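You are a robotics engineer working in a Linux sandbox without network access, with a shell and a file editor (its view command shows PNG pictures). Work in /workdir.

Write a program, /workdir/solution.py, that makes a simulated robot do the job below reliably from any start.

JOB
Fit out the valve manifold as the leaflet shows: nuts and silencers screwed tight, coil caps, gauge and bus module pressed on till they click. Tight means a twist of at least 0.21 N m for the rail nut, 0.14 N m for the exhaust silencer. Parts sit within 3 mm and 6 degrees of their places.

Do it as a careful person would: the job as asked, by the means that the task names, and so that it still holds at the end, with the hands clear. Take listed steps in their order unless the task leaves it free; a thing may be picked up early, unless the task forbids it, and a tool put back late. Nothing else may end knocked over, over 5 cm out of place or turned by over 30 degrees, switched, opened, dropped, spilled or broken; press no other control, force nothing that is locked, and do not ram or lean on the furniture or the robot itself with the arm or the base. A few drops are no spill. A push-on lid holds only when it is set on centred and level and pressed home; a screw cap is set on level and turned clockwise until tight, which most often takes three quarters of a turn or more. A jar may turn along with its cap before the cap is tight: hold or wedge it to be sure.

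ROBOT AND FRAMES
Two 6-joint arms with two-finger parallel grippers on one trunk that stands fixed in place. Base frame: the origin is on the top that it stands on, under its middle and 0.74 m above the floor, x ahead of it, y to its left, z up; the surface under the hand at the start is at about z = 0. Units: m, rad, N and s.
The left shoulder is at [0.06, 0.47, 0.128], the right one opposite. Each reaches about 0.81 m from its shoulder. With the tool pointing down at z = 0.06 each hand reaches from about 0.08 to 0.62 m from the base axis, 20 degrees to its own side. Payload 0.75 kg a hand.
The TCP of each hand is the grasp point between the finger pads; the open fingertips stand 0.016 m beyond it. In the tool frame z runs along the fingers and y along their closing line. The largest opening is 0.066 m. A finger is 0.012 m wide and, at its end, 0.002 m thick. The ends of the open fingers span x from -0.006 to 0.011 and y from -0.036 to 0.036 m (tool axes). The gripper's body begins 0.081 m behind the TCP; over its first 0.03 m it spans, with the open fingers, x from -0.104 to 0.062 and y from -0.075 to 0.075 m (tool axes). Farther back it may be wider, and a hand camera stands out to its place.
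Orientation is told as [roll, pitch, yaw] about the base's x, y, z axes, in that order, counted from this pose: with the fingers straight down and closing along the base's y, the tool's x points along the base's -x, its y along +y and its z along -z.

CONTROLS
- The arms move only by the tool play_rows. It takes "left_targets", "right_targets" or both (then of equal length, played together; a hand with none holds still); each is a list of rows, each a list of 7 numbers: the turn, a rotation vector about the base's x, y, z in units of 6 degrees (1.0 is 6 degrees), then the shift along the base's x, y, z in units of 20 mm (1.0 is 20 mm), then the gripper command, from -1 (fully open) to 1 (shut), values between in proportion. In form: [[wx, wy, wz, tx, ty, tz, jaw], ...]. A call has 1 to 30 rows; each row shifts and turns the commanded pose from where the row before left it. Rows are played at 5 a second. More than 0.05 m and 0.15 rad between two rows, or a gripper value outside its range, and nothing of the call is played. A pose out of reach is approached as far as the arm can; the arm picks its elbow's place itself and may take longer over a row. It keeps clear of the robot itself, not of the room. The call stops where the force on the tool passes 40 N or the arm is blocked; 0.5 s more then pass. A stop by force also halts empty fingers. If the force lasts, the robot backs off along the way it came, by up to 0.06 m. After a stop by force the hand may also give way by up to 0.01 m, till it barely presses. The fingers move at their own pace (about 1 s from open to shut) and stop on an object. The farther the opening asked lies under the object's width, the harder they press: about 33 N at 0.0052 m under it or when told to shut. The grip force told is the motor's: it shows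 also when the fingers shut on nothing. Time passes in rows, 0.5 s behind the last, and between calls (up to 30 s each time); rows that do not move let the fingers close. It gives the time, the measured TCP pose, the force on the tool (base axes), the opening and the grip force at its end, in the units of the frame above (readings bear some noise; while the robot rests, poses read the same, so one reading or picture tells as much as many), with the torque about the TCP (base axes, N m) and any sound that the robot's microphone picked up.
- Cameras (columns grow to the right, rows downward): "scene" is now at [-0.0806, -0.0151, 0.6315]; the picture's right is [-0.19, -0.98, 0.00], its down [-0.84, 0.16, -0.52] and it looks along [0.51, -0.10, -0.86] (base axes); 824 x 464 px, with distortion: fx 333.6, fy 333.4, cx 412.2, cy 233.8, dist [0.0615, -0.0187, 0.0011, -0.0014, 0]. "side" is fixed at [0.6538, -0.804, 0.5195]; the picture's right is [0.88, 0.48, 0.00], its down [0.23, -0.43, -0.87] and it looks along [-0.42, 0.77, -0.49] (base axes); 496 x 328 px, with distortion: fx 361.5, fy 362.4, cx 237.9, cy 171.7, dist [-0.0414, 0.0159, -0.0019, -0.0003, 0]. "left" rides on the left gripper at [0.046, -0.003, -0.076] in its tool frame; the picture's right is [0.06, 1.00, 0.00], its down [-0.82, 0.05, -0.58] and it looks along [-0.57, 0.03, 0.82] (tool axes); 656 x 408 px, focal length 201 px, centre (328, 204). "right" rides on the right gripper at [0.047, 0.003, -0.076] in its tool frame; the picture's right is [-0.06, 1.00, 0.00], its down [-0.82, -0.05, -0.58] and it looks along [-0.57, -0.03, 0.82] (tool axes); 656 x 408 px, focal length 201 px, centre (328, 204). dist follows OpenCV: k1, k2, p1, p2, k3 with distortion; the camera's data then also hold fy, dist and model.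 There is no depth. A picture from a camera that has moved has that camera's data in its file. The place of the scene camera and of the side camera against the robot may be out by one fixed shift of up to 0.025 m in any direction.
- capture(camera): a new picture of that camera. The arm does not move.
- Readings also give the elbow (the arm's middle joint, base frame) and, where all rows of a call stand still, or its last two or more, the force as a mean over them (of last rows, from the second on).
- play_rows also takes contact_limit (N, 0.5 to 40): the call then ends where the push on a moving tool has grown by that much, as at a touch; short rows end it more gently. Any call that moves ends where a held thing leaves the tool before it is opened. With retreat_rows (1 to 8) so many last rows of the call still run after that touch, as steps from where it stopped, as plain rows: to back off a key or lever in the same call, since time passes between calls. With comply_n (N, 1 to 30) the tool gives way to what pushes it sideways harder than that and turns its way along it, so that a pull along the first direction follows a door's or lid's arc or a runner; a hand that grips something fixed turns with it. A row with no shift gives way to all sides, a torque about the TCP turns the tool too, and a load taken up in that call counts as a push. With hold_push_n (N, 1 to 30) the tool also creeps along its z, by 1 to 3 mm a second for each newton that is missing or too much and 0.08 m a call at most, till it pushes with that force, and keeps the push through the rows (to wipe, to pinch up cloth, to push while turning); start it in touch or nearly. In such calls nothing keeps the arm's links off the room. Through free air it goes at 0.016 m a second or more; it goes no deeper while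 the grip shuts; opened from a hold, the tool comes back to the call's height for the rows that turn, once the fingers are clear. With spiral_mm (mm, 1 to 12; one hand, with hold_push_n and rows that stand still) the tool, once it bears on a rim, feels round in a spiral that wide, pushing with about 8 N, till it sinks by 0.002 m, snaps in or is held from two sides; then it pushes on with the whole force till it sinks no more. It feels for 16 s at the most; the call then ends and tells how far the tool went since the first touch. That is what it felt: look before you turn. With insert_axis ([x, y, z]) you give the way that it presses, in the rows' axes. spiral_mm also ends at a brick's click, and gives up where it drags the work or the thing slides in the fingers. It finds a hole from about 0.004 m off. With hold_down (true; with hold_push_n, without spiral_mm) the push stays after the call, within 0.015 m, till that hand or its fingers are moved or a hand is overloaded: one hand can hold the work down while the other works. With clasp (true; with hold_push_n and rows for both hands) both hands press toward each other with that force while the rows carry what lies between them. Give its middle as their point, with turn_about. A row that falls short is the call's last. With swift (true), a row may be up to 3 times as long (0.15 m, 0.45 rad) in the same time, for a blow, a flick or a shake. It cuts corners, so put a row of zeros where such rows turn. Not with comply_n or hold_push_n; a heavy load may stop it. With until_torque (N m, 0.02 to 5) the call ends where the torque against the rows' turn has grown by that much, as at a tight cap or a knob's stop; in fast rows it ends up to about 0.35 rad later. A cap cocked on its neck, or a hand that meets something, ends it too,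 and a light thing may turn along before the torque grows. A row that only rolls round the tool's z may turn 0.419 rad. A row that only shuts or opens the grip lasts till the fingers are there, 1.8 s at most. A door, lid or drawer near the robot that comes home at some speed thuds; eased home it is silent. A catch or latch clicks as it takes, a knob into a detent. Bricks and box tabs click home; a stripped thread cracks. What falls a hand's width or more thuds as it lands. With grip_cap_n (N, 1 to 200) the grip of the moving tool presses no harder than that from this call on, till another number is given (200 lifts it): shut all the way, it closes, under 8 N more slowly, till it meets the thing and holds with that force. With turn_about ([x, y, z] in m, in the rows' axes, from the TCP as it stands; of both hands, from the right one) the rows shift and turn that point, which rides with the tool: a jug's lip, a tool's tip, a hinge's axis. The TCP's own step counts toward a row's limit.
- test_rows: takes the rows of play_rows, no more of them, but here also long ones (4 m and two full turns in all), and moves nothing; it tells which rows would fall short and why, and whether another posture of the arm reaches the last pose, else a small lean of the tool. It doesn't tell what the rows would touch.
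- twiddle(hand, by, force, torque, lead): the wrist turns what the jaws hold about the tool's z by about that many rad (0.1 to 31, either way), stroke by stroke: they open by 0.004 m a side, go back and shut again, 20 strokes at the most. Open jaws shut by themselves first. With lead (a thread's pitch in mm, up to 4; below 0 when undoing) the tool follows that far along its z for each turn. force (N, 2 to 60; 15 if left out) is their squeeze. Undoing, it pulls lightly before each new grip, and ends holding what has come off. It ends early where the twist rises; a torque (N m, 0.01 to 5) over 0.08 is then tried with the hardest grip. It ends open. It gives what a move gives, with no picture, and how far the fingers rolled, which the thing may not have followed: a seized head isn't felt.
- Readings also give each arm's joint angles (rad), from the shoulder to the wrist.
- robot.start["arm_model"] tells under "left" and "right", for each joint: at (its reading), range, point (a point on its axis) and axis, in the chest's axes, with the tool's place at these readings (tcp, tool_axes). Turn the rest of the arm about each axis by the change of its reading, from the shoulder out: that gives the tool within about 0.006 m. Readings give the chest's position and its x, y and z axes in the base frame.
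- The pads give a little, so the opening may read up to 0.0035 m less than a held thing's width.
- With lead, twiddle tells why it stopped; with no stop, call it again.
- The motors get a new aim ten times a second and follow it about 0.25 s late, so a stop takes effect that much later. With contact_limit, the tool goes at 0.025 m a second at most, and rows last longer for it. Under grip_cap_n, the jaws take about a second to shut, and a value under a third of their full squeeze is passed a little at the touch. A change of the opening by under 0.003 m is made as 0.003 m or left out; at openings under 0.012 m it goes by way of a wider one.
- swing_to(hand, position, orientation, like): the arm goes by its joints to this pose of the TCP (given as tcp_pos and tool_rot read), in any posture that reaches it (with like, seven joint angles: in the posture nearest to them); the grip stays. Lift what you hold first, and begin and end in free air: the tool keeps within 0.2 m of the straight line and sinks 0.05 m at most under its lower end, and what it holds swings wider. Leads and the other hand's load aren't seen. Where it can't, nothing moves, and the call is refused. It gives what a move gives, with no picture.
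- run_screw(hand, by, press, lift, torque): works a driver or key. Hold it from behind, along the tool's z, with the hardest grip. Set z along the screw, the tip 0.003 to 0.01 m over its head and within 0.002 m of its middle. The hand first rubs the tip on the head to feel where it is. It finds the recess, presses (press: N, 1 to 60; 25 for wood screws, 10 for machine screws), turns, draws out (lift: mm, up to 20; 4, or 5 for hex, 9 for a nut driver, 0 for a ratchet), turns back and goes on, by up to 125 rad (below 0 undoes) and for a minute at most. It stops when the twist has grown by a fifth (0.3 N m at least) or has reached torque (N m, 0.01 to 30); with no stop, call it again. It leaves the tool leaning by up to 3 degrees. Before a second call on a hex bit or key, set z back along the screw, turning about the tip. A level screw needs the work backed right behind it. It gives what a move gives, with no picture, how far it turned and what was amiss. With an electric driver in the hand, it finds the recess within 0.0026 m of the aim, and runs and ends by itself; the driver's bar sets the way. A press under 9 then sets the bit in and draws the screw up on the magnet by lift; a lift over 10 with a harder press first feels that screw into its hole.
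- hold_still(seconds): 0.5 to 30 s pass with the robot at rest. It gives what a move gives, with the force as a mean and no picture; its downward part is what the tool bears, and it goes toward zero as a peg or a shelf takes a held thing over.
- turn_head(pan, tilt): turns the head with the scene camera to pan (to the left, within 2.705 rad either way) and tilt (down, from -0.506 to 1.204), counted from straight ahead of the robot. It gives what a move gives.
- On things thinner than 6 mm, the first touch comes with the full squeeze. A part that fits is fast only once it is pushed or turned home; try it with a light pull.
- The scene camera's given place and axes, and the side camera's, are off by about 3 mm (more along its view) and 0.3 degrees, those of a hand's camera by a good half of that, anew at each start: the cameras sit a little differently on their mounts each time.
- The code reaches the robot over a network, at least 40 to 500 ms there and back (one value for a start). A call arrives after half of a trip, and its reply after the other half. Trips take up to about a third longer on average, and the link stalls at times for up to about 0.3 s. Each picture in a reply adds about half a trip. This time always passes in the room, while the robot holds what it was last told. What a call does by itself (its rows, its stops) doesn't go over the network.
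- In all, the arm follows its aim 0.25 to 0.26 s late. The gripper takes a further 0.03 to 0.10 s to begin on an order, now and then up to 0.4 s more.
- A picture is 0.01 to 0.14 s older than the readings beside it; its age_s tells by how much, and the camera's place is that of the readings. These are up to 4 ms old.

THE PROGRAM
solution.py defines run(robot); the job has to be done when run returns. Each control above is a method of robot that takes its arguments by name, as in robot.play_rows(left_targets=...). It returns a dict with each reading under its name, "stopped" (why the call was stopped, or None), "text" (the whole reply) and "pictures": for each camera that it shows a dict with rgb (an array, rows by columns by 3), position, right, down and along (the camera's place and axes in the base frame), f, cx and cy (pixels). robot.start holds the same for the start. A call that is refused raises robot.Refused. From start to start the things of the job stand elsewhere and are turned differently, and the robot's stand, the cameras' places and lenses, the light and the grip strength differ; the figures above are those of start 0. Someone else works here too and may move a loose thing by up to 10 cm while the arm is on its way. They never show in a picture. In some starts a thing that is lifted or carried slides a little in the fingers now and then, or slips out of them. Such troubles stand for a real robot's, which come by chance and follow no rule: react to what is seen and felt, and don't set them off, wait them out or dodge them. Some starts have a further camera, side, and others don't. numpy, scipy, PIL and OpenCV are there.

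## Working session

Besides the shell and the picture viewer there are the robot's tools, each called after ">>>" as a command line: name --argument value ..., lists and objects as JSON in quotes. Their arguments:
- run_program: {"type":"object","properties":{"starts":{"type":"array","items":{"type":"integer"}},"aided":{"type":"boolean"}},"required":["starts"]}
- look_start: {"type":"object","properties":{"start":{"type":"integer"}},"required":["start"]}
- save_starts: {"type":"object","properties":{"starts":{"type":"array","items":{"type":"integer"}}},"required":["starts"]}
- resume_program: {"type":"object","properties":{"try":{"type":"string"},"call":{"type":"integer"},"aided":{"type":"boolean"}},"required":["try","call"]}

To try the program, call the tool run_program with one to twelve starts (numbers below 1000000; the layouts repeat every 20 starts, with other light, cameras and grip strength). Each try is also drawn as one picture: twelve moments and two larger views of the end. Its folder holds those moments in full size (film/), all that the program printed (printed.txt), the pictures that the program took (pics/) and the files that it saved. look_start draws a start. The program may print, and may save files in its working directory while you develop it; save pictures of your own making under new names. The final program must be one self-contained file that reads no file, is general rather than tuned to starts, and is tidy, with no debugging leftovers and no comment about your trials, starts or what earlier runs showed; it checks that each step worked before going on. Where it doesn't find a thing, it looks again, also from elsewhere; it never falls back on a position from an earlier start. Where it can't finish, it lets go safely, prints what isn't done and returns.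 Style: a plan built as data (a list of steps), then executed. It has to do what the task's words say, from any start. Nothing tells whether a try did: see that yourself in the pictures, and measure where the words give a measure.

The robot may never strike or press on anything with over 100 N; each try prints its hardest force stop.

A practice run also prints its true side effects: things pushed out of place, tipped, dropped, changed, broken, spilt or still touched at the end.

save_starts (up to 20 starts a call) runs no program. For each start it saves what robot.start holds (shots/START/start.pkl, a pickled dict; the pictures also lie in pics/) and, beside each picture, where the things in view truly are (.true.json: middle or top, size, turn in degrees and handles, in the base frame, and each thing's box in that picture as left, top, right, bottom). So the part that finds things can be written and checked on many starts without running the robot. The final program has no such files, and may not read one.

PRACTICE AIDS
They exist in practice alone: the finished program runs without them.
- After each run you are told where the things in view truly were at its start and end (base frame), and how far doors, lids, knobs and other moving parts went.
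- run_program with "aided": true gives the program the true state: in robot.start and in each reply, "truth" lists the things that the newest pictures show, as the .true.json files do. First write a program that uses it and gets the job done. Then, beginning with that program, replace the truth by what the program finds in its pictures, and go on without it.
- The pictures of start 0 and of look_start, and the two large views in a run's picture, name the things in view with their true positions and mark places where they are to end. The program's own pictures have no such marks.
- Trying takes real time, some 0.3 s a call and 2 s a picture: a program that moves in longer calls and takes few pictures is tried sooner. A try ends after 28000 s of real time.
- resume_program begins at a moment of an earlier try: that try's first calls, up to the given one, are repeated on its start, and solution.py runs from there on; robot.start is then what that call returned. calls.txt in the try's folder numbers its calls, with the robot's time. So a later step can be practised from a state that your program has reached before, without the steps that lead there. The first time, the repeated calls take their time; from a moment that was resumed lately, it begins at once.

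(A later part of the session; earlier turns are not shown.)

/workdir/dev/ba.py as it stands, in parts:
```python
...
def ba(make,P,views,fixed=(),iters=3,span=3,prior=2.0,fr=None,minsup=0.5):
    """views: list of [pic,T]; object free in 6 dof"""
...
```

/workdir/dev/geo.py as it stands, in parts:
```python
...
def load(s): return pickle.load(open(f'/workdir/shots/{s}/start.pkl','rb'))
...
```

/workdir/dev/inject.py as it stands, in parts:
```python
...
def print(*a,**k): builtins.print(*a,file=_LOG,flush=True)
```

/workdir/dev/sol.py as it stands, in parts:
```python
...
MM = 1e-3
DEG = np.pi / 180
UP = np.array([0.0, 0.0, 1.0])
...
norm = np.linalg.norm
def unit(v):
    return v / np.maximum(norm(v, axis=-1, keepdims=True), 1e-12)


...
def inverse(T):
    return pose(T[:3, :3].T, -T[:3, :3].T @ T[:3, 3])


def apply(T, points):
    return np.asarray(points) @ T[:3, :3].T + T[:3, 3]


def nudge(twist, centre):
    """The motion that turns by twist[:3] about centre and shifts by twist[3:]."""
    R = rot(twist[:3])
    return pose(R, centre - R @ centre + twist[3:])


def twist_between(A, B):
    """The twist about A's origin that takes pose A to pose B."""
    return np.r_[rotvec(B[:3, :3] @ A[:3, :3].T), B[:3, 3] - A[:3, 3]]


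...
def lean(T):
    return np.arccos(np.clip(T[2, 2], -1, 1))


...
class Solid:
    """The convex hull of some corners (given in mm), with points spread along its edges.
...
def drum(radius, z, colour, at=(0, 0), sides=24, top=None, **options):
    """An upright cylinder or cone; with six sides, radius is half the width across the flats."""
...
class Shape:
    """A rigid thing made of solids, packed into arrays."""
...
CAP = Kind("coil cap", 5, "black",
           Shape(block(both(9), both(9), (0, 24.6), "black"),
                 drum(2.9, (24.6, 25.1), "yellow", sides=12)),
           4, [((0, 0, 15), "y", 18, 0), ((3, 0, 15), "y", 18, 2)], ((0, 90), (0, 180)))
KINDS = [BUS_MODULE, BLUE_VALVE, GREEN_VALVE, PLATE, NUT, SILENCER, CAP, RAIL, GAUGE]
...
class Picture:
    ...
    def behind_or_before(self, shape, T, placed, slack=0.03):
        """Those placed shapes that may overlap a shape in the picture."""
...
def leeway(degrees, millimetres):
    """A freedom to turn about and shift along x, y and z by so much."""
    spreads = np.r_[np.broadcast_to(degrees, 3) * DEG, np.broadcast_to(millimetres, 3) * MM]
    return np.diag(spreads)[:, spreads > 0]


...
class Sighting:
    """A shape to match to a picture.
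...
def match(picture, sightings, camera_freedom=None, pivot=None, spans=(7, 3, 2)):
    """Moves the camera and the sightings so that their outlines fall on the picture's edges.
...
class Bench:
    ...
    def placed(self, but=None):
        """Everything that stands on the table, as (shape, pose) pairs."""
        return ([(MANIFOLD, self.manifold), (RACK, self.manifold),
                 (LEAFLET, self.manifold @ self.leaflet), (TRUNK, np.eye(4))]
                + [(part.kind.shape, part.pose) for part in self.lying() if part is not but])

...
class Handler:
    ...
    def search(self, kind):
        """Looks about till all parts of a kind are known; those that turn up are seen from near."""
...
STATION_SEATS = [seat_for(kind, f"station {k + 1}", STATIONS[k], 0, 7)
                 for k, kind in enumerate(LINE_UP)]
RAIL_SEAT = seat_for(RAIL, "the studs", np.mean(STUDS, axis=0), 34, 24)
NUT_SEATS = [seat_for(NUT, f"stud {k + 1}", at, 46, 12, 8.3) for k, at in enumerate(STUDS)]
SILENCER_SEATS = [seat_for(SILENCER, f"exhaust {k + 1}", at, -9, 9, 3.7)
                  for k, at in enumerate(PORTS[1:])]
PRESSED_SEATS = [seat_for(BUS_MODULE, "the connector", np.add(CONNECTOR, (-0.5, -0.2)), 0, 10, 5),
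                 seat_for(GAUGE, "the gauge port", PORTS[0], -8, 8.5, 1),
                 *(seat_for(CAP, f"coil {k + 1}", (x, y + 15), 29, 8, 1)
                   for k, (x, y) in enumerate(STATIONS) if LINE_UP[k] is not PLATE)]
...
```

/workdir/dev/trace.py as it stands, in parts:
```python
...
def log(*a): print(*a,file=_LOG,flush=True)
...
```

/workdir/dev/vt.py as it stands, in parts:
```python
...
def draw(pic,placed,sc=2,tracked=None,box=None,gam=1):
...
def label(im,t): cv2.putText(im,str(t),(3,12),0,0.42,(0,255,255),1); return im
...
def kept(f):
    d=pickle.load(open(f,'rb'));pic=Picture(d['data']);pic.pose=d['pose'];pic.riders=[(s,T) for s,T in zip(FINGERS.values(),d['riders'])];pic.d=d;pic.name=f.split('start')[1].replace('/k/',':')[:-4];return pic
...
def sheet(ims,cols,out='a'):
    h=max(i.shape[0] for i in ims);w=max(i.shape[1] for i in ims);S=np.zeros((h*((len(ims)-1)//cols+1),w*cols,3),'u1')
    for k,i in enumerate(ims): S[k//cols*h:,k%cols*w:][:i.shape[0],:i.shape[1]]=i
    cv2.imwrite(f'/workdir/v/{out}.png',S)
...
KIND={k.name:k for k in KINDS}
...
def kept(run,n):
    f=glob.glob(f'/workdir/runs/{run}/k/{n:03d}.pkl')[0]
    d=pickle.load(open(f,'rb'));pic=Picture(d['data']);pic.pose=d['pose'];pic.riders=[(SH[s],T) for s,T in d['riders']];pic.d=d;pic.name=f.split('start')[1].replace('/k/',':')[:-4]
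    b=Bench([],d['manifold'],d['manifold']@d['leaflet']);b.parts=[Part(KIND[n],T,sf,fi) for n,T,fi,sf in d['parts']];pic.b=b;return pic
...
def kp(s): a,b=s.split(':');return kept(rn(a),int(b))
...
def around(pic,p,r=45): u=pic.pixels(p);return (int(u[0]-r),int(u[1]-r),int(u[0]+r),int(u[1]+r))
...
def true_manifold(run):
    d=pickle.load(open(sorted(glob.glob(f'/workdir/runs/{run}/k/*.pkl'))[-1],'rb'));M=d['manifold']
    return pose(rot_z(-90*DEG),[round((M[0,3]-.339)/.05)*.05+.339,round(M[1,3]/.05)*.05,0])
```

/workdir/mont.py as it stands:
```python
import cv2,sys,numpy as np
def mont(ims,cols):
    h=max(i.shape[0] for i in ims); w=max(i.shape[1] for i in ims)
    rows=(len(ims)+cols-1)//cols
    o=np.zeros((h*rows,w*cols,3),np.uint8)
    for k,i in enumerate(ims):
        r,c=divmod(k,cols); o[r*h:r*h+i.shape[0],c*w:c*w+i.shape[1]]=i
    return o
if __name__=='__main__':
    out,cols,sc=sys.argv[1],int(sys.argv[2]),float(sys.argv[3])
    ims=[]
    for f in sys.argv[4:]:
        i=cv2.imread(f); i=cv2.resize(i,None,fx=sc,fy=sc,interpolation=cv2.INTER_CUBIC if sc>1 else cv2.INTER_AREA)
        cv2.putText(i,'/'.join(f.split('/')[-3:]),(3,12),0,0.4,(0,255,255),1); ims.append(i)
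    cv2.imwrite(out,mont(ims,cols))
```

```bash
cd /workdir && cat > dev/t93.py <<'E'
import re,glob,sys,numpy as np,collections
np.set_printoptions(precision=2,suppress=True,linewidth=200)
S=collections.defaultdict(list)
num=lambda l:[float(x) for x in re.findall(r'-?\d+\.?\d*',l)]
for f in glob.glob('runs/*/log.txt'):
    if not re.search('runs/0(%s)'%sys.argv[1],f): continue
    n=None;H=[]
    for l in open(f):
        if l.startswith('  choose'): seat=re.search(r'cost [\d.]+ (.*?) \[',l).group(1);seat=re.sub(r' \d| at all','',seat)
        if l.startswith('  pick miss'): n=0;H=[];h=None
        if l.startswith('  hand sup'): H.append(num(l))
        if l.startswith('  hover') and n==0 and h is None: h=np.array(H[-3:]);sl=num(l)[-1]
        if (l.startswith('  lowered') or 'heard: snap' in l) and n==0 and h is not None and len(h)==3:
            S[seat].append(('False' not in l,h[:,1].mean(),((h[:,1]>150)&(h[:,0]>.8)).sum(),np.linalg.norm(h[:,5:7].mean(0)),np.linalg.norm(h[:,8:10].mean(0))/10,sl));n=None
for k,v in sorted(S.items()):
    v=np.array(v,float);print(k,'ext',np.percentile(v[:,1],[10,50,90]),'sd',np.percentile(v[:,4],[10,50,90]))
    for name,m in (('none accepted',v[:,2]==0),(' ..innov<.5',(v[:,2]==0)&(v[:,3]<.5)),(' ..innov .5-1',(v[:,2]==0)&(v[:,3]>.5)&(v[:,3]<1)),(' ..innov>1',(v[:,2]==0)&(v[:,3]>1)),('some',v[:,2]>0),('slant>12',v[:,5]>12)):
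        if m.any(): print('   ',name,m.sum(),'ok %.2f'%v[m,0].mean())
E
python dev/t93.py '29|30|32'
```

```text
coil ext [ 53.93 106.   157.87] sd [0.27 0.77 5.36]
    none accepted 128 ok 0.77
     ..innov<.5 40 ok 0.85
     ..innov .5-1 39 ok 0.77
     ..innov>1 49 ok 0.71
    some 29 ok 0.66
    slant>12 60 ok 0.72
exhaust ext [ 50.    85.33 122.47] sd [0.39 0.7  3.05]
    none accepted 64 ok 0.88
     ..innov<.5 38 ok 0.89
     ..innov .5-1 13 ok 1.00
     ..innov>1 13 ok 0.69
    some 5 ok 1.00
    slant>12 10 ok 1.00
station ext [175.83 315.17 552.5 ] sd [0.08 0.12 0.19]
    none accepted 7 ok 0.71
     ..innov<.5 6 ok 0.83
     ..innov .5-1 1 ok 0.00
    some 209 ok 0.94
    slant>12 34 ok 0.82
stud ext [103.87 156.33 174.8 ] sd [0.54 0.71 1.11]
    none accepted 19 ok 0.95
     ..innov<.5 8 ok 1.00
     ..innov .5-1 8 ok 0.88
     ..innov>1 3 ok 1.00
    some 50 ok 1.00
    slant>12 18 ok 0.94
the connector ext [ 75.67 125.67 194.53] sd [0.44 0.54 0.8 ]
    none accepted 17 ok 1.00
     ..innov<.5 5 ok 1.00
     ..innov .5-1 7 ok 1.00
     ..innov>1 5 ok 1.00
    some 16 ok 1.00
    slant>12 6 ok 1.00
the gauge port ext [ 51.87  98.   135.27] sd [0.38 1.19 4.58]
    none accepted 42 ok 0.62
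     ..innov<.5 15 ok 0.53
     ..innov .5-1 10 ok 0.60
     ..innov>1 17 ok 0.71
    some 5 ok 0.20
    slant>12 26 ok 0.42
the rack ext [45.93 47.83 54.87] sd [2.64 2.87 3.62]
    none accepted 4 ok 1.00
     ..innov>1 4 ok 1.00
    slant>12 1 ok 1.00
the studs ext [159.6  182.   206.53] sd [0.35 0.42 0.48]
    none accepted 3 ok 0.33
     ..innov<.5 1 ok 0.00
     ..innov .5-1 2 ok 0.50
    some 32 ok 0.69
    slant>12 6 ok 0.00
```

```bash
cd /workdir && cat > dev/t94.py <<'E'
from vt import *
ims=[]
for s in sys.argv[2:]:
    st,ns=s.split(':')
    for n in ns.split(','):
        pic=kp(f'{st}:{n}');d=pic.d;T=d['tool']@d['hold'];K=KIND[d['load']]
        box=around(pic,apply(d['tool'],UP*.012),55)
        ims+=[label(draw(pic,[(K.shape,T)],3,box=box),pic.name)]
sheet(ims,int(sys.argv[1]))
E
OMP_NUM_THREADS=1 python dev/t94.py 4 229:116,117,121,122,123,125,126,127
```

```text
(no output)
```

View /workdir/v/a.png

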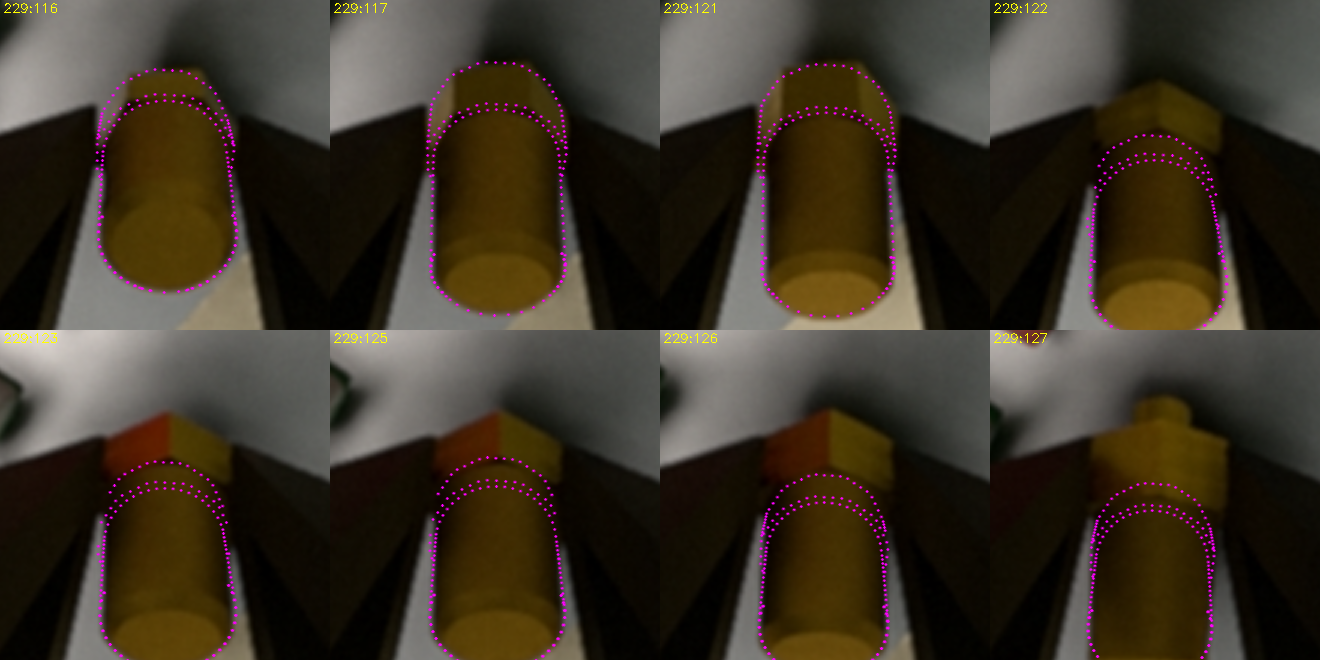

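```bash
cd /workdir && cat > dev/t95.py <<'E'
from vt import *
import re,collections
out=[]
for run in sorted(glob.glob('runs/029_*')+glob.glob('runs/030_*')+glob.glob('runs/032_*')):
    TM=true_manifold(run.split('/')[1]);L={};cur=None
    for l in open(run+'/log.txt'):
        if l.startswith('  load sup'): cur=[float(x) for x in re.findall(r'-?\d+\.?\d*',l)]
        if l.startswith('  pic'):
            n=int(l.split()[1])
            if cur: L[n]=cur+[0]
            cur=None
        if l.startswith('  lowered') and n in L: L[n][-1]=1
    prev=None
    for n,v in L.items():
        d=pickle.load(open(f'{run}/k/{n:03d}.pkl','rb'));K=KIND[d['load']]
        T=d['tool']@d['hold'];mid=apply(TM@inverse(d['manifold'])@T,K.shape.middle)
        c=[t for t in d['truth'] or [] if t['name']==K.name]
        t=min(c,key=lambda t:norm(t['centre']-mid)) if c else None
        before=nudge(-np.r_[np.array(v[3:6])*DEG,np.array(v[6:9])*MM],d['hold'][:3,3])@d['hold']
        out.append(dict(run=run.split('/')[1],n=n,kind=K.name,v=v,before=before,truth=t and (apply(d['manifold']@inverse(TM),t['centre']),t['tilt']),T=T))
pickle.dump(out,open('dev/loads.pkl','wb'))
for k in KINDS:
    o=[e for e in out if e['kind']==k.name and e['truth']]
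    if not o: continue
    E=np.array([np.r_[(apply(e['T'],k.shape.middle)-e['truth'][0])/MM,lean(e['T'])/DEG-e['truth'][1]] for e in o])
    bad=[(e['run'][-3:]+':%d'%e['n'],e['v'][0],e['v'][1],x.round().astype(int).tolist()) for e,x in zip(o,E) if 3.5<norm(x[:3]-np.median(E[:,:3],0))<25 or abs(x[3])>8 and norm(x[:3])<25]
    print(k.name,len(o),'rivals',sum(e['v'][0]<.85 for e in o),'median',np.median(E,0),'p90',np.percentile(np.abs(E-np.median(E,0)),90,0),'bad',len(bad),bad[:14])
E
OMP_NUM_THREADS=1 python dev/t95.py
```

```text
Traceback (most recent call last):
  File "/workdir/dev/t95.py", line 9, in <module>
    n=int(l.split()[1])
ValueError: invalid literal for int() with base 10: 'miss'
```

```bash
cd /workdir && sed -i "s/startswith('  pic')/startswith('  pic ')/" dev/t95.py && OMP_NUM_THREADS=1 python dev/t95.py
```

```text
blue valve 536 rivals 6 median [-0.02 -0.19 -0.66  0.1 ] p90 [0.57 0.98 0.81 0.97] bad 0 []
green valve 344 rivals 19 median [-0.04 -0.24 -0.78 -0.5 ] p90 [0.59 0.83 0.83 1.12] bad 0 []
blanking plate 171 rivals 22 median [ 0.12 -0.02 -0.54  0.04] p90 [0.6  0.96 0.72 0.9 ] bad 0 []
rail nut 313 rivals 7 median [-0.1   0.08  1.07  0.16] p90 [0.55 0.73 0.8  0.94] bad 1 [('167:85', 0.7, 0.9, [0, 1, 2, 16])]
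exhaust silencer 328 rivals 21 median [ 0.29  0.2  -0.04 -0.39] p90 [0.78 0.96 1.22 1.47] bad 21 [('189:107', 0.91, 0.91, [0, 1, 5, 0]), ('229:122', 0.53, 0.92, [3, -5, 1, 24]), ('229:123', 0.92, 0.92, [3, -5, -1, -22]), ('229:124', 0.92, 0.92, [3, -5, -1, -21]), ('229:125', 0.92, 0.92, [3, -4, -1, -21]), ('229:126', 0.38, 0.9, [5, -7, -5, -25]), ('229:127', 0.52, 0.7, [5, -10, -7, -45]), ('229:128', 0.66, 0.66, [5, -9, -8, -49]), ('229:129', 0.68, 0.68, [5, -8, -5, -49]), ('229:130', 0.67, 0.67, [5, -8, -6, -47]), ('229:131', 0.65, 0.65, [5, -8, -6, -48]), ('229:135', 0.85, 0.91, [3, -5, 2, 23]), ('229:136', 0.84, 0.84, [3, -5, -1, -22]), ('229:137', 0.85, 0.85, [3, -5, -1, -20])]
coil cap 1199 rivals 61 median [ 1.06  0.02 -1.59 -0.73] p90 [1.55 1.47 2.48 3.1 ] bad 96 [('167:169', 1.0, 1.0, [-1, 0, 1, 1]), ('169:191', 1.0, 1.0, [-3, 0, -3, -1]), ('169:194', 1.0, 1.0, [-2, 1, -3, -3]), ('169:195', 0.97, 0.97, [-2, 0, -3, -3]), ('169:196', 0.99, 0.99, [-3, 0, -2, -3]), ('169:208', 0.77, 0.98, [11, -1, -3, 8]), ('169:212', 0.7, 0.98, [11, 0, -3, 8]), ('171:196', 0.94, 0.94, [0, -1, 3, 0]), ('171:197', 0.93, 0.93, [0, -1, 3, -1]), ('171:198', 0.93, 0.93, [0, 0, 2, -1]), ('171:199', 0.96, 0.96, [0, -1, 3, -1]), ('171:200', 0.96, 0.96, [0, 0, 2, -1]), ('171:201', 0.97, 0.97, [-1, 0, 3, -2]), ('171:202', 0.96, 0.96, [0, 0, 2, -1])]
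clamp rail 190 rivals 20 median [-0.04 -0.23  0.76  0.19] p90 [0.58 6.74 1.45 1.85] bad 35 [('168:67', 0.5, 0.95, [0, -7, 1, 0]), ('168:68', 0.94, 0.94, [0, -6, 1, 0]), ('168:69', 0.95, 0.95, [-1, -7, 1, 0]), ('168:70', 0.95, 0.95, [0, -6, 2, -1]), ('184:56', 0.96, 0.96, [0, 13, 0, 2]), ('184:57', 0.97, 0.97, [0, 12, -1, -2]), ('184:58', 0.96, 0.96, [0, 10, 0, -2]), ('188:76', 0.46, 0.97, [0, -9, 2, 1]), ('188:77', 0.86, 0.86, [0, -8, 4, -2]), ('188:78', 0.9, 0.9, [0, -9, 3, -2]), ('188:79', 0.95, 0.95, [0, -9, 3, -1]), ('189:53', 0.99, 0.99, [1, 14, -1, 1]), ('189:54', 0.98, 0.98, [0, 13, -1, 0]), ('189:55', 1.0, 1.0, [0, 13, -1, -1])]
```

```bash
cd /workdir && cat > dev/t96.py <<'E'
from vt import *
out=pickle.load(open('dev/loads.pkl','rb'))
K=KIND[sys.argv[1]]
rows={};last=None
for e in out:
    if e['kind']!=K.name or not e['truth']: continue
    k=k+1 if last==(e['run'],e['n']-1) else 0;last=e['run'],e['n']
    d=pickle.load(open(f"runs/{e['run']}/k/{e['n']:03d}.pkl",'rb'))
    def err(H): return np.r_[(apply(H,K.shape.middle)-apply(inverse(d['tool']),e['truth'][0]))/MM,lean(d['tool']@H)/DEG-e['truth'][1]]
    if norm(err(d['hold'])[:3])>25: continue
    if k==0: rows.setdefault(-1,[]).append(err(e['before']))
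    rows.setdefault(min(k,4),[]).append(err(d['hold']))
for k,v in sorted(rows.items()):
    v=np.array(v);print(k,len(v),'median',np.median(v,0),'mad*1.5',1.48*np.median(np.abs(v-np.median(v,0)),0),'p95',np.percentile(np.abs(v-np.median(v,0)),95,0),'corr xz %.2f'%np.corrcoef(v[:,0],v[:,2])[0,1])
E
OMP_NUM_THREADS=1 python dev/t96.py 'coil cap'; OMP_NUM_THREADS=1 python dev/t94.py 4 169:191,207,208,212 171:196,199 167:169 192:170
```

```text
-1 283 median [-0.79 -0.18  1.52  0.18] mad*1.5 [0.67 0.48 1.64 0.77] p95 [1.56 1.93 4.85 1.73] corr xz 0.02
0 283 median [-1.27 -0.17  1.39  0.3 ] mad*1.5 [0.65 0.48 1.11 1.18] p95 [1.3  1.8  3.97 2.42] corr xz -0.50
1 283 median [-1.17 -0.12  1.85 -0.32] mad*1.5 [0.53 0.53 0.99 2.07] p95 [1.37 1.63 2.96 2.96] corr xz -0.38
2 283 median [-1.28 -0.07  1.72 -0.67] mad*1.5 [0.59 0.54 0.92 2.4 ] p95 [1.47 1.43 2.72 3.53] corr xz -0.45
3 155 median [-0.97  0.05  1.91 -1.77] mad*1.5 [0.7  0.36 0.68 1.33] p95 [1.32 0.82 2.7  2.09] corr xz -0.61
4 195 median [-1.21 -0.08  1.72 -1.83] mad*1.5 [0.8  0.39 1.19 1.38] p95 [2.13 1.02 3.12 4.05] corr xz -0.56
```

View /workdir/v/a.png

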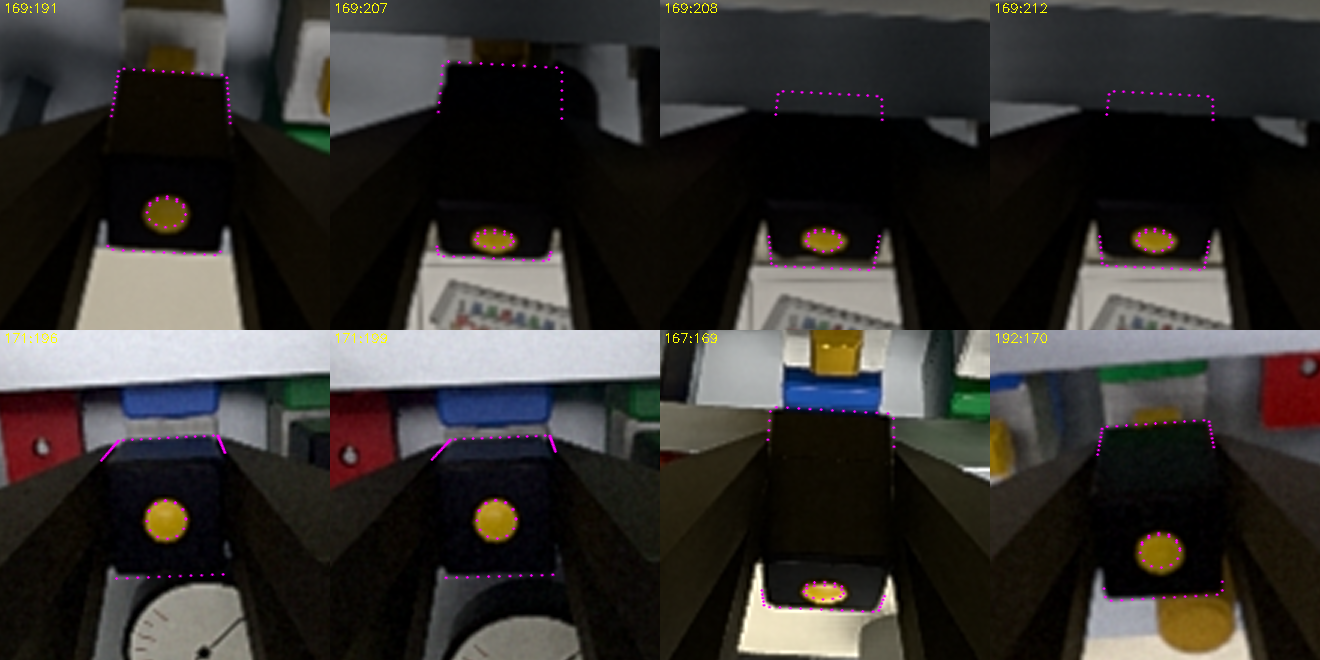

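```bash
cd /workdir && cat dev/ba.py | head -60; cat > dev/t97.py <<'E'
from vt import *
for s in ('169:12','169:20','169:220','171:215','192:190'):
    try: d=kp(s).d
    except Exception as e: print(s,e); continue
    print(s,[{k:v for k,v in t.items() if k not in('name','box')} for t in d['truth'] if t['name']=='coil cap'][:2])
E
OMP_NUM_THREADS=1 python dev/t97.py
```

```text
from vt import *
from scipy.spatial import cKDTree
def ba(make,P,views,fixed=(),iters=3,span=3,prior=2.0,fr=None,minsup=0.5):
    """views: list of [pic,T]; object free in 6 dof"""
    names=[k for k in P if k not in fixed]
    for it in range(iters):
        S=make(**P); D=[]
        for n in names:
            S2=make(**{**P,n:P[n]+0.01}); d,i=cKDTree(S2.edges[:,0]).query(S.edges[:,0])
            D.append(np.where((d<5e-5)[:,None],(S2.edges[i,0]-S.edges[:,0])/0.01,0))
        D=np.stack(D,-1); tree=cKDTree(S.edges[:,0])
        H=np.eye(len(names))/prior**2; g=np.zeros(len(names)); rs=[];used=0
        for v in views:
            pic,T=v[:2]; F=fr if fr is not None else free(5,10)
            sg=Sighting(S,T,F); match(pic,[sg],spans=(4,2)); v[1]=T=sg.pose
            if sg.support<minsup: continue
            used+=1
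            line=outline(pic,[(S,T)],[0]); off,mer,con=edge_candidates(pic,line,span)
            b=(mer*np.exp(-0.5*(off/1.5)**2)).argmax(1); ar=np.arange(len(b)); off,mer,con=off[ar,b],mer[ar,b],con[ar,b]
            pts=apply(T,line.local); seen=apply(inverse(pic.pose),pts); ac=line.normal*pic.focal/seen[:,2:]
            pull=np.c_[ac,-(ac*seen[:,:2]).sum(1)/seen[:,2]]@pic.pose[:3,:3].T
            A=np.c_[np.c_[np.cross(pts-apply(T,S.middle),pull),pull]@F,con*0.3]
            B=np.einsum('ij,ijk->ik',pull@T[:3,:3],D[tree.query(line.local)[1]])
            r=off-con*pic.bloom
            w=line.weight*mer/(mer+0.15)/(1+(r/0.6)**2)/0.5**2
            AA=A.T@(A*w[:,None])+np.eye(A.shape[1]);AB=A.T@(B*w[:,None]);K=np.linalg.solve(AA,AB)
            H+=B.T@(B*w[:,None])-AB.T@K; g+=B.T@(w*off)-K.T@(A.T@(w*off)); rs+=list(r[mer>0.3])
        d=np.linalg.solve(H,g)
        for n,x in zip(names,d): P[n]=P[n]+x
        print('it',it,'used',used,'mad %.3f'%np.median(np.abs(rs)),'max step %.2f'%np.abs(d).max())
    sd=np.sqrt(np.diag(np.linalg.inv(H)))
    print(', '.join(f'{n}={P[n]:.2f}({s:.2f})' for n,s in zip(names,sd)))
    return P
169:12 [{'centre': [0.437, 0.058, 0.013], 'size': [0.018, 0.018, 0.025], 'yaw': 63.0, 'tilt': 0, 'foot_top_z': [0.0, 0.025]}, {'centre': [0.235, -0.108, 0.013], 'size': [0.018, 0.018, 0.025], 'yaw': 161.0, 'tilt': 0, 'foot_top_z': [0.0, 0.025]}]
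169:20 [{'centre': [0.437, 0.058, 0.013], 'size': [0.018, 0.018, 0.025], 'yaw': 63.0, 'tilt': 0, 'foot_top_z': [0.0, 0.025]}, {'centre': [0.235, -0.108, 0.013], 'size': [0.018, 0.018, 0.025], 'yaw': 161.0, 'tilt': 0, 'foot_top_z': [0.0, 0.025]}]
169:220 [{'centre': [0.33, 0.151, 0.071], 'size': [0.018, 0.018, 0.025], 'yaw': 90.0, 'tilt': 0, 'foot_top_z': [0.058, 0.083]}, {'centre': [0.33, 0.117, 0.071], 'size': [0.018, 0.018, 0.025], 'yaw': 179.0, 'tilt': 0, 'foot_top_z': [0.058, 0.083]}]
171:215 [{'centre': [0.33, -0.083, 0.071], 'size': [0.018, 0.018, 0.025], 'yaw': -89.0, 'tilt': 0, 'foot_top_z': [0.058, 0.083]}, {'centre': [0.328, -0.185, 0.085], 'size': [0.018, 0.018, 0.025], 'yaw': -90.0, 'tilt': 2, 'foot_top_z': [0.072, 0.098]}]
192:190 list index out of range
```

```bash
cd /workdir && cat > dev/t98.py <<'E'
from ba import *
out=pickle.load(open('dev/loads.pkl','rb'))
o=[e for e in out if e['kind']=='coil cap' and e['truth'] and e['v'][1]>.95 and not e['v'][-1]]
rng=np.random.default_rng(0);views=[]
for e in rng.choice(o,70,replace=False):
    pic=kept(e['run'],e['n']);T=e['T'].copy()
    d=e['truth'][0]-apply(T,CAP.shape.middle)
    if norm(d)>.005: continue
    views.append([pic,T,e])
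def make(w,h,r,d,cut,wb):
    def ring(w,z): return [(sx*(w-cut*a),sy*(w-cut*(1-a)),z) for sx in(-1,1) for sy in(-1,1) for a in(0,1)]
    return Shape(Solid(ring(wb,0)+ring(w,h),'black'),drum(r,(h,h+d),'yellow',sides=12))
P=ba(make,dict(w=9,h=24.6,r=2.9,d=.5,cut=.6,wb=9),views,fixed=('w',),iters=4)
S=make(**P)
E=np.array([np.r_[inverse(p.d['tool'])[:3,:3]@(apply(T,S.middle)-e['truth'][0])/MM,lean(T)/DEG-e['truth'][1]] for p,T,e in views]);print(np.median(E,0),E.std(0))
ims=[]
for p,T,e in views[:6]: ims.append(label(draw(p,[],7,box=around(p,apply(T,[0,0,.02]),30),gam=.5),p.name))
sheet(ims,3)
E
OMP_NUM_THREADS=1 python dev/t98.py
```

```text
it 0 used 62 mad 0.588 max step 0.33
it 1 used 62 mad 0.523 max step 0.12
it 2 used 62 mad 0.497 max step 0.03
it 3 used 62 mad 0.489 max step 0.01
h=24.65(0.15), r=3.33(0.03), d=0.40(0.05), cut=0.89(0.05), wb=8.91(0.05)
[-1.4  -0.22  1.98  0.22] [1.03 0.77 1.88 2.13]
```

View /workdir/v/a.png

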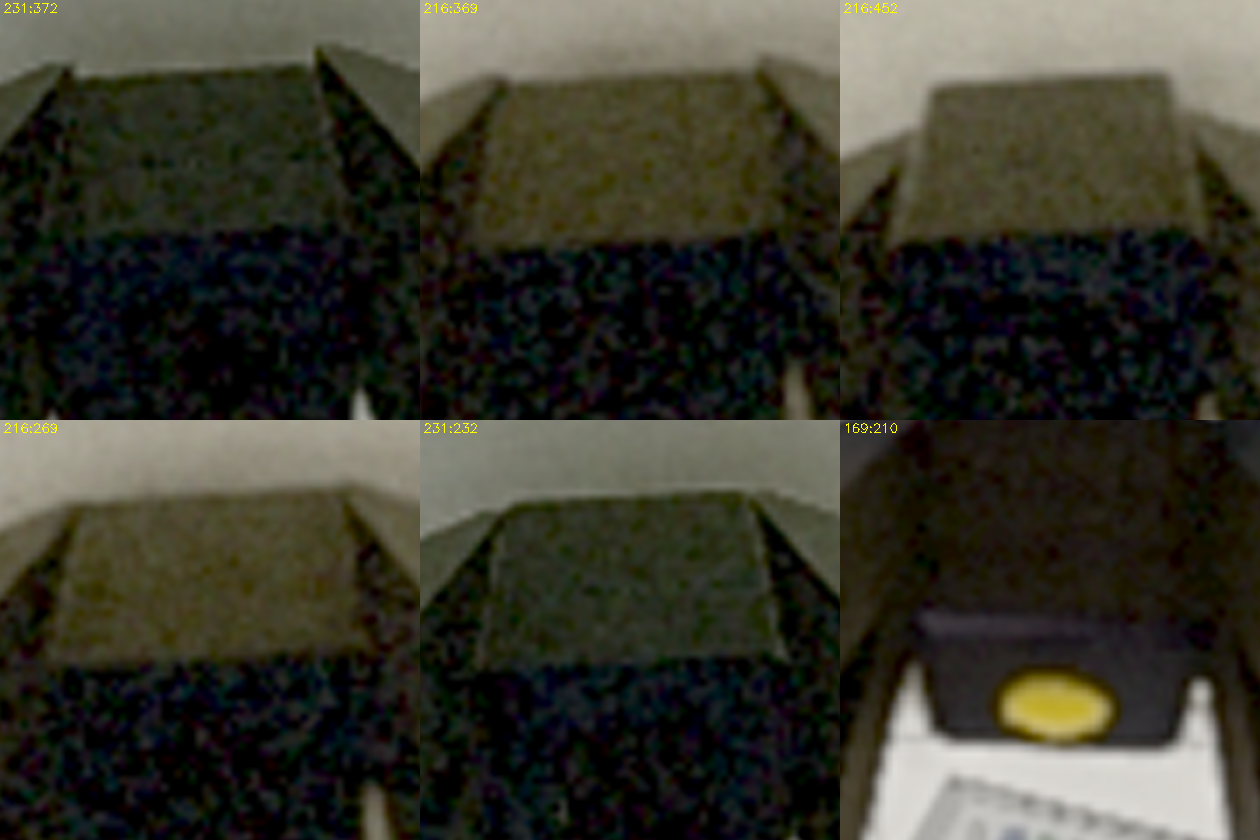

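```bash
cd /workdir && sed -i "s/if e\['kind'\]!=K.name or not e\['truth'\]: continue/if e['kind']!=K.name or not e['truth'] or e['truth'][1]>30 or e['T'][2,3]<.04: continue/" dev/t96.py && OMP_NUM_THREADS=1 python dev/t96.py 'coil cap' && cat > dev/t98.py <<'E'
from ba import *
out=pickle.load(open('dev/loads.pkl','rb'))
o=[e for e in out if e['kind']=='coil cap' and e['truth'] and e['v'][1]>.9 and not e['v'][-1] and e['truth'][1]<30 and e['T'][2,3]>.05]
rng=np.random.default_rng(0);views=[]
for e in rng.choice(o,90,replace=False):
    pic=kept(e['run'],e['n']);T=e['T'].copy()
    d=e['truth'][0]-apply(T,CAP.shape.middle)
    if norm(d)>.005: continue
    views.append([pic,T,e])
def make(w,h,r,d,cut,b):
    def ring(w,z): return [(sx*(w-cut*a),sy*(w-cut*(1-a)),z) for sx in(-1,1) for sy in(-1,1) for a in(0,1)]
    return Shape(Solid(ring(w,0)+ring(w,h-b)+ring(w-b,h),'black'),drum(r,(h,h+d),'yellow',sides=12))
P=ba(make,dict(w=9,h=24.6,r=3.2,d=.5,cut=.6,b=.6),views,fixed=('w',),iters=6)
S=make(**P)
E=np.array([np.r_[inverse(p.d['tool'])[:3,:3]@(apply(T,S.middle)-e['truth'][0])/MM,lean(T)/DEG-e['truth'][1]] for p,T,e in views]);print(np.median(E,0),E.std(0))
ims=[]
for p,T,e in views[:6]: ims.append(label(draw(p,[(S,T)],5,box=around(p,apply(T,[0,0,.016]),42),gam=.6),p.name))
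sheet(ims,3)
E
OMP_NUM_THREADS=1 python dev/t98.py
```

```text
-1 157 median [-0.66 -0.09  0.94  0.06] mad*1.5 [0.72 0.4  1.27 0.37] p95 [1.45 0.68 2.46 1.75] corr xz 0.06
0 157 median [-1.12 -0.04  1.03  0.89] mad*1.5 [0.51 0.48 0.66 1.02] p95 [1.26 0.8  2.   1.94] corr xz -0.57
1 157 median [-1.   -0.04  1.81 -1.02] mad*1.5 [0.44 0.49 0.83 0.91] p95 [1.21 0.86 2.18 1.65] corr xz -0.55
2 157 median [-1.12 -0.05  1.54 -1.7 ] mad*1.5 [0.51 0.47 0.82 1.13] p95 [1.17 0.91 2.2  2.04] corr xz -0.65
3 155 median [-0.97  0.05  1.91 -1.77] mad*1.5 [0.7  0.36 0.68 1.33] p95 [1.32 0.82 2.7  2.09] corr xz -0.61
4 192 median [-1.21 -0.08  1.72 -1.84] mad*1.5 [0.8  0.39 1.2  1.37] p95 [2.17 1.02 3.12 4.28] corr xz -0.56
it 0 used 90 mad 0.544 max step 1.05
it 1 used 90 mad 0.496 max step 0.38
it 2 used 90 mad 0.487 max step 0.15
it 3 used 90 mad 0.482 max step 0.06
it 4 used 90 mad 0.481 max step 0.02
it 5 used 90 mad 0.481 max step 0.01
h=26.26(0.14), r=3.22(0.02), d=0.13(0.04), cut=1.04(0.04), b=1.71(0.08)
[-0.54  0.02  0.02  0.43] [0.61 0.49 0.97 0.98]
```

View /workdir/v/a.png

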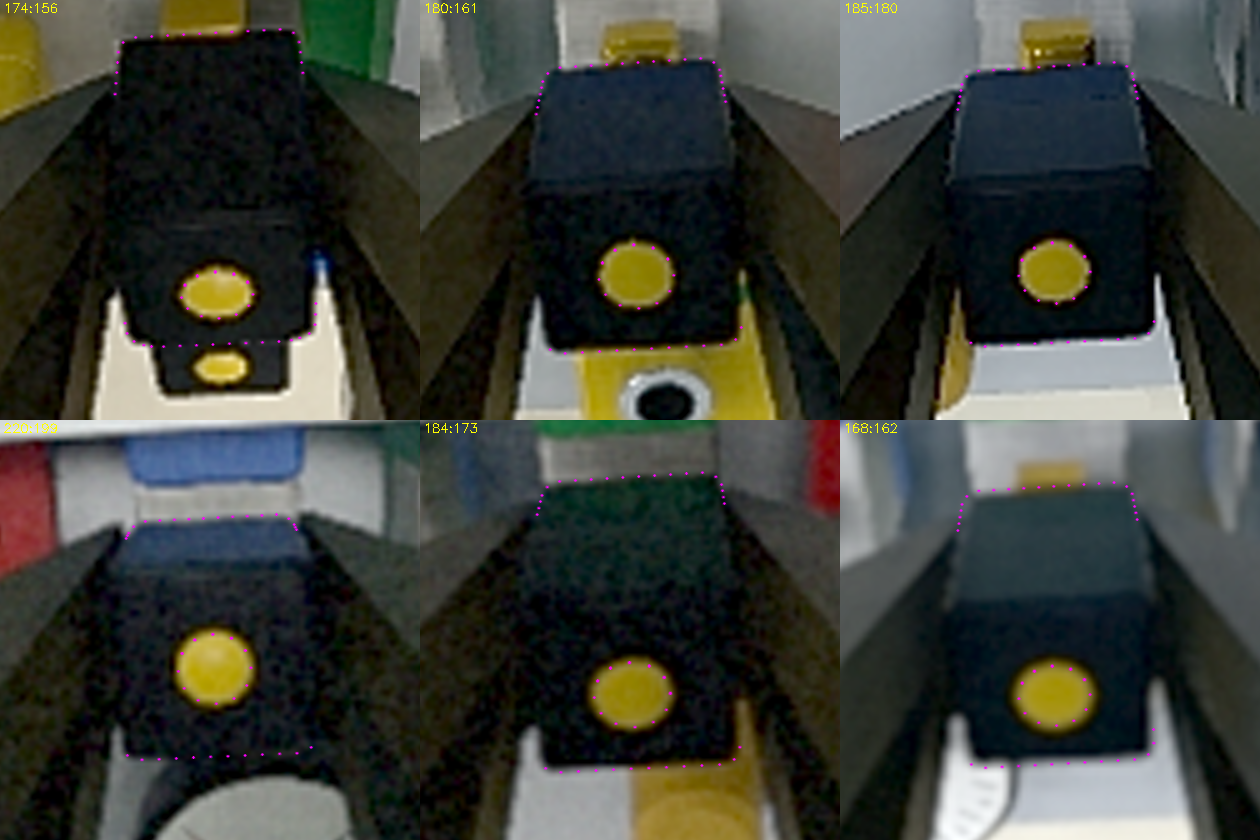

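```bash
cd /workdir && cat > dev/t99.py <<'E'
from vt import *
out=pickle.load(open('dev/loads.pkl','rb'))
seqs=[];last=None
for e in out:
    if e['kind']!='coil cap' or not e['truth'] or e['truth'][1]>30 or e['T'][2,3]<.04: continue
    if last!=(e['run'],e['n']-1): seqs.append([])
    last=e['run'],e['n'];seqs[-1].append(e)
def make(w,h,r,d,cut,b):
    def ring(w,z): return [(sx*(w-cut*a),sy*(w-cut*(1-a)),z) for sx in(-1,1) for sy in(-1,1) for a in(0,1)]
    return Shape(Solid(ring(w,0)+ring(w,h-b)+ring(w-b,h),'black'),drum(r,(h,h+d),'yellow',sides=12))
V={'old':CAP.shape}
for p in ((9,26.26,3.22,.13,1,1.7),(8.75,25.4,3.13,.13,1,1.65),(9,25,3.2,.4,1,1.3),(8.85,25,3.2,.4,1,1.4),(8.85,25,3.2,.4,1,0.01),(8.7,25,3.2,.4,0.7,1.2)): V[str(p)]=make(*p)
R={k:[] for k in V};F={k:[] for k in V}
for s in seqs[::2]:
    if len(s)<4: continue
    pics=[kept(e['run'],e['n']) for e in s[:3]]
    d4=pickle.load(open(f"runs/{s[3]['run']}/k/{s[3]['n']:03d}.pkl",'rb'))
    for k,S in V.items():
        H=s[0]['before']
        for p in pics:
            tool=p.d['tool'];sl=np.kron(np.eye(2),tool[:3,:3])@leeway((1,3,1),(1.5,.5,1.2))
            sg=Sighting(S,tool@H,sl,trust=.3);match(p,[sg]+[Sighting(*o,trust=0) for o in p.behind_or_before(S,tool@H,p.b.placed())]);H=inverse(tool)@sg.pose
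        e=s[2];R[k].append(np.r_[(apply(H,[0,0,.0127])-apply(inverse(tool),e['truth'][0]))/MM,lean(tool@H)/DEG-e['truth'][1],twist_between(s[0]['before'],H)[1]/DEG,sg.support])
        if s[3]['truth'][0][2]<.0745:
            T=d4['tool']@H;G=min((d4['manifold']@q.place for q in PRESSED_SEATS),key=lambda G:norm(G[:3,3]-T[:3,3]))
            x=unit(d4['tool'][:3,0]*[1,1,0]);F[k].append([(T-G)[:3,3]@x/MM,(T-G)[2,3]/MM])
for k in V: v=np.array(R[k]);print(k,len(v),'mean',v.mean(0),'sd',v.std(0),'seated',len(F[k]),np.mean(F[k],0),np.std(F[k],0))
E
time OMP_NUM_THREADS=1 python dev/t99.py
```

```text
old 77 mean [-1.05  0.01  1.2  -1.59  2.    0.94] sd [0.57 0.47 0.93 0.92 1.1  0.05] seated 61 [-0.69  0.65] [0.46 0.69]
(9, 26.26, 3.22, 0.13, 1, 1.7) 77 mean [-0.54 -0.01  0.74  0.37 -0.39  0.97] sd [0.45 0.45 0.74 0.66 0.8  0.03] seated 61 [-0.68  1.25] [0.57 0.48]
(8.75, 25.4, 3.13, 0.13, 1, 1.65) 77 mean [ 0.71  0.04 -2.05  0.19 -0.19  0.97] sd [0.49 0.45 0.74 0.65 0.81 0.03] seated 61 [0.91 3.82] [0.36 0.65]
(9, 25, 3.2, 0.4, 1, 1.3) 77 mean [-0.26  0.   -0.51 -0.74  0.78  0.97] sd [0.47 0.46 0.63 0.62 0.78 0.03] seated 61 [0.01 2.32] [0.33 0.52]
(8.85, 25, 3.2, 0.4, 1, 1.4) 77 mean [ 0.29  0.02 -1.48 -0.47  0.5   0.97] sd [0.47 0.45 0.66 0.59 0.77 0.03] seated 61 [0.6  3.24] [0.35 0.57]
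(8.85, 25, 3.2, 0.4, 1, 0.01) 77 mean [-0.96 -0.03  1.32 -1.17  2.67  0.97] sd [0.58 0.45 0.86 1.06 0.95 0.03] seated 61 [-0.46  0.5 ] [0.38 0.66]
(8.7, 25, 3.2, 0.4, 0.7, 1.2) 77 mean [ 0.46  0.04 -1.67 -0.68  0.77  0.97] sd [0.48 0.45 0.65 0.6  0.78 0.03] seated 61 [0.85 3.41] [0.34 0.57]
real	0m21.179s
user	0m20.379s
sys	0m0.199s
```

```bash
cd /workdir && sed -i 's/^for p in ((9,26.26.*/for p in ((9,25,3.2,.4,1,1.3),(9,25.3,3.2,.15,1,1.6),(9.05,25.3,3.2,.3,1,1.7),(9,25.2,3.25,.3,.7,1.6),(9,25.4,3.3,.1,1.1,1.4),(9,25.2,3.25,.2,0.001,1.5)): V[str(p)]=make(*p)/' dev/t99.py && OMP_NUM_THREADS=1 python dev/t99.py; cat > dev/t100.py <<'E'
from vt import *
out=pickle.load(open('dev/loads.pkl','rb'))
ALL=STATION_SEATS+[RAIL_SEAT]+NUT_SEATS+SILENCER_SEATS+PRESSED_SEATS
seqs=[];last=None
for e in out:
    if last!=(e['run'],e['n']-1): seqs.append([])
    last=e['run'],e['n'];seqs[-1].append(e)
for K in KINDS:
    R=[]
    for s in seqs:
        if s[0]['kind']!=K.name or len(s)<4 or not s[3]['v'][-1]: continue
        e=s[3];d=pickle.load(open(f"runs/{e['run']}/k/{e['n']:03d}.pkl",'rb'))
        T=d['tool']@e['before'];q=min((q for q in ALL if q.kind is K),key=lambda q:norm((d['manifold']@q.place-T)[:3,3]));G=d['manifold']@q.place
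        v=(T-G)[:3,3];x=unit(d['tool'][:3,0]*[1,1,0]);y=np.cross(x,UP)
        if norm(v[:2])>.004 or (e['T']-G)[2,3]>q.rest+.0027: continue
        R.append(np.r_[v@x,v@y,v[2]-q.rest,v[:2]].tolist()+[twist_between(s[0]['before'],e['before'])[1]/DEG*MM]+list(twist_between(s[0]['before'],e['before'])[[3,5]]))
    if R: R=np.array(R)/MM;print(K.name,len(R),'toolx,tooly,z,basex,basey,pitch,dx,dz',np.median(R,0),1.48*np.median(np.abs(R-np.median(R,0)),0))
E
OMP_NUM_THREADS=1 python dev/t100.py
```

```text
old 77 mean [-1.05  0.01  1.2  -1.59  2.    0.94] sd [0.57 0.47 0.93 0.92 1.1  0.05] seated 61 [-0.69  0.65] [0.46 0.69]
(9, 25, 3.2, 0.4, 1, 1.3) 77 mean [-0.26  0.   -0.51 -0.74  0.78  0.97] sd [0.47 0.46 0.63 0.62 0.78 0.03] seated 61 [0.01 2.32] [0.33 0.52]
(9, 25.3, 3.2, 0.15, 1, 1.6) 77 mean [-0.17  0.01 -0.61 -0.41  0.41  0.97] sd [0.46 0.46 0.63 0.63 0.79 0.03] seated 61 [0.03 2.44] [0.34 0.51]
(9.05, 25.3, 3.2, 0.3, 1, 1.7) 77 mean [-0.2   0.01 -0.59 -0.09  0.08  0.97] sd [0.46 0.46 0.65 0.61 0.79 0.03] seated 61 [-0.07  2.43] [0.36 0.56]
(9, 25.2, 3.25, 0.3, 0.7, 1.6) 77 mean [-0.28  0.01 -0.46 -0.55  0.57  0.97] sd [0.46 0.46 0.65 0.59 0.78 0.03] seated 61 [-0.06  2.29] [0.36 0.58]
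(9, 25.4, 3.3, 0.1, 1.1, 1.4) 77 mean [-0.53 -0.01  0.16 -0.99  1.08  0.97] sd [0.47 0.46 0.63 0.68 0.8  0.03] seated 61 [-0.26  1.68] [0.34 0.53]
(9, 25.2, 3.25, 0.2, 0.001, 1.5) 77 mean [-0.46  0.02 -0.13 -0.91  0.96  0.97] sd [0.46 0.48 0.65 0.69 0.84 0.03] seated 61 [-0.19  1.97] [0.37 0.55]
bus module 33 toolx,tooly,z,basex,basey,pitch,dx,dz [ 0.3  -0.    0.98 -0.12  0.15 -0.28 -0.19  0.16] [0.22 0.18 1.54 0.23 0.26 0.32 0.59 1.04]
blue valve 99 toolx,tooly,z,basex,basey,pitch,dx,dz [-0.26 -0.01 -0.75 -0.09 -0.1   0.05 -0.16 -0.42] [0.33 0.25 0.33 0.24 0.49 0.38 0.46 0.87]
green valve 67 toolx,tooly,z,basex,basey,pitch,dx,dz [-0.35 -0.09 -0.84 -0.21 -0.28  0.14 -0.23 -0.25] [0.4  0.27 0.34 0.21 0.45 0.49 0.51 0.81]
blanking plate 36 toolx,tooly,z,basex,basey,pitch,dx,dz [-0.34 -0.03 -0.65  0.1  -0.04  0.2  -0.36 -0.35] [0.2  0.21 0.28 0.16 0.44 0.64 0.45 0.99]
rail nut 69 toolx,tooly,z,basex,basey,pitch,dx,dz [ 0.31 -0.02 -0.05 -0.14  0.16  0.06  0.18 -0.33] [0.23 0.19 0.35 0.18 0.31 0.47 0.62 0.98]
exhaust silencer 61 toolx,tooly,z,basex,basey,pitch,dx,dz [-0.36 -0.01 -0.12  0.22  0.29 -1.07 -0.57 -1.01] [0.28 0.24 0.4  0.25 0.31 0.8  0.84 1.05]
coil cap 117 toolx,tooly,z,basex,basey,pitch,dx,dz [-0.72  0.12 -0.44  0.58  0.23  1.73 -0.25  0.03] [0.34 0.29 0.56 0.44 0.37 1.04 0.56 0.95]
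gauge 26 toolx,tooly,z,basex,basey,pitch,dx,dz [ 0.54  0.19 -0.64 -0.08 -0.03  0.72  0.16 -0.05] [0.22 0.28 0.33 0.74 0.43 0.45 0.5  1.03]
```

```bash
cd /workdir && cat > dev/t101.py <<'E'
from ba import *
out=pickle.load(open('dev/loads.pkl','rb'))
o=[e for e in out if e['kind']=='gauge' and e['v'][1]>.85 and not e['v'][-1] and lean(e['T'])<.3 and e['T'][2,3]>.03]
rng=np.random.default_rng(1);views=[]
for e in rng.choice(o,90,replace=False):
    pic=kept(e['run'],e['n']);views.append([pic,e['T'].copy(),e])
def make(R,z0,z1,r,d,Rt):
    return Shape(drum(4.5, (0, 10), "brass", sides=12, tracked=0),drum(9.5, (10, 19.8), "brass", sides=12, tracked=0),drum(R,(z0,z1),'black',top=Rt),drum(r,(z1,z1+d),'white'))
P=ba(make,dict(R=20.5,z0=19.8,z1=37,r=18.55,d=.5,Rt=20.5),views,fixed=('R','z1'),iters=4)
S=make(**P)
ims=[]
for p,T,e in views[:6]: ims.append(label(draw(p,[(S,T)],2.6,box=around(p,apply(T,[0,0,.027]),80),gam=.6),p.name))
sheet(ims,3)
E
OMP_NUM_THREADS=1 python dev/t101.py
```

```text
it 0 used 90 mad 0.356 max step 0.18
it 1 used 90 mad 0.359 max step 0.12
it 2 used 90 mad 0.362 max step 0.08
it 3 used 90 mad 0.360 max step 0.03
z0=19.63(0.06), r=18.55(0.02), d=0.09(0.02), Rt=20.11(0.02)
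```

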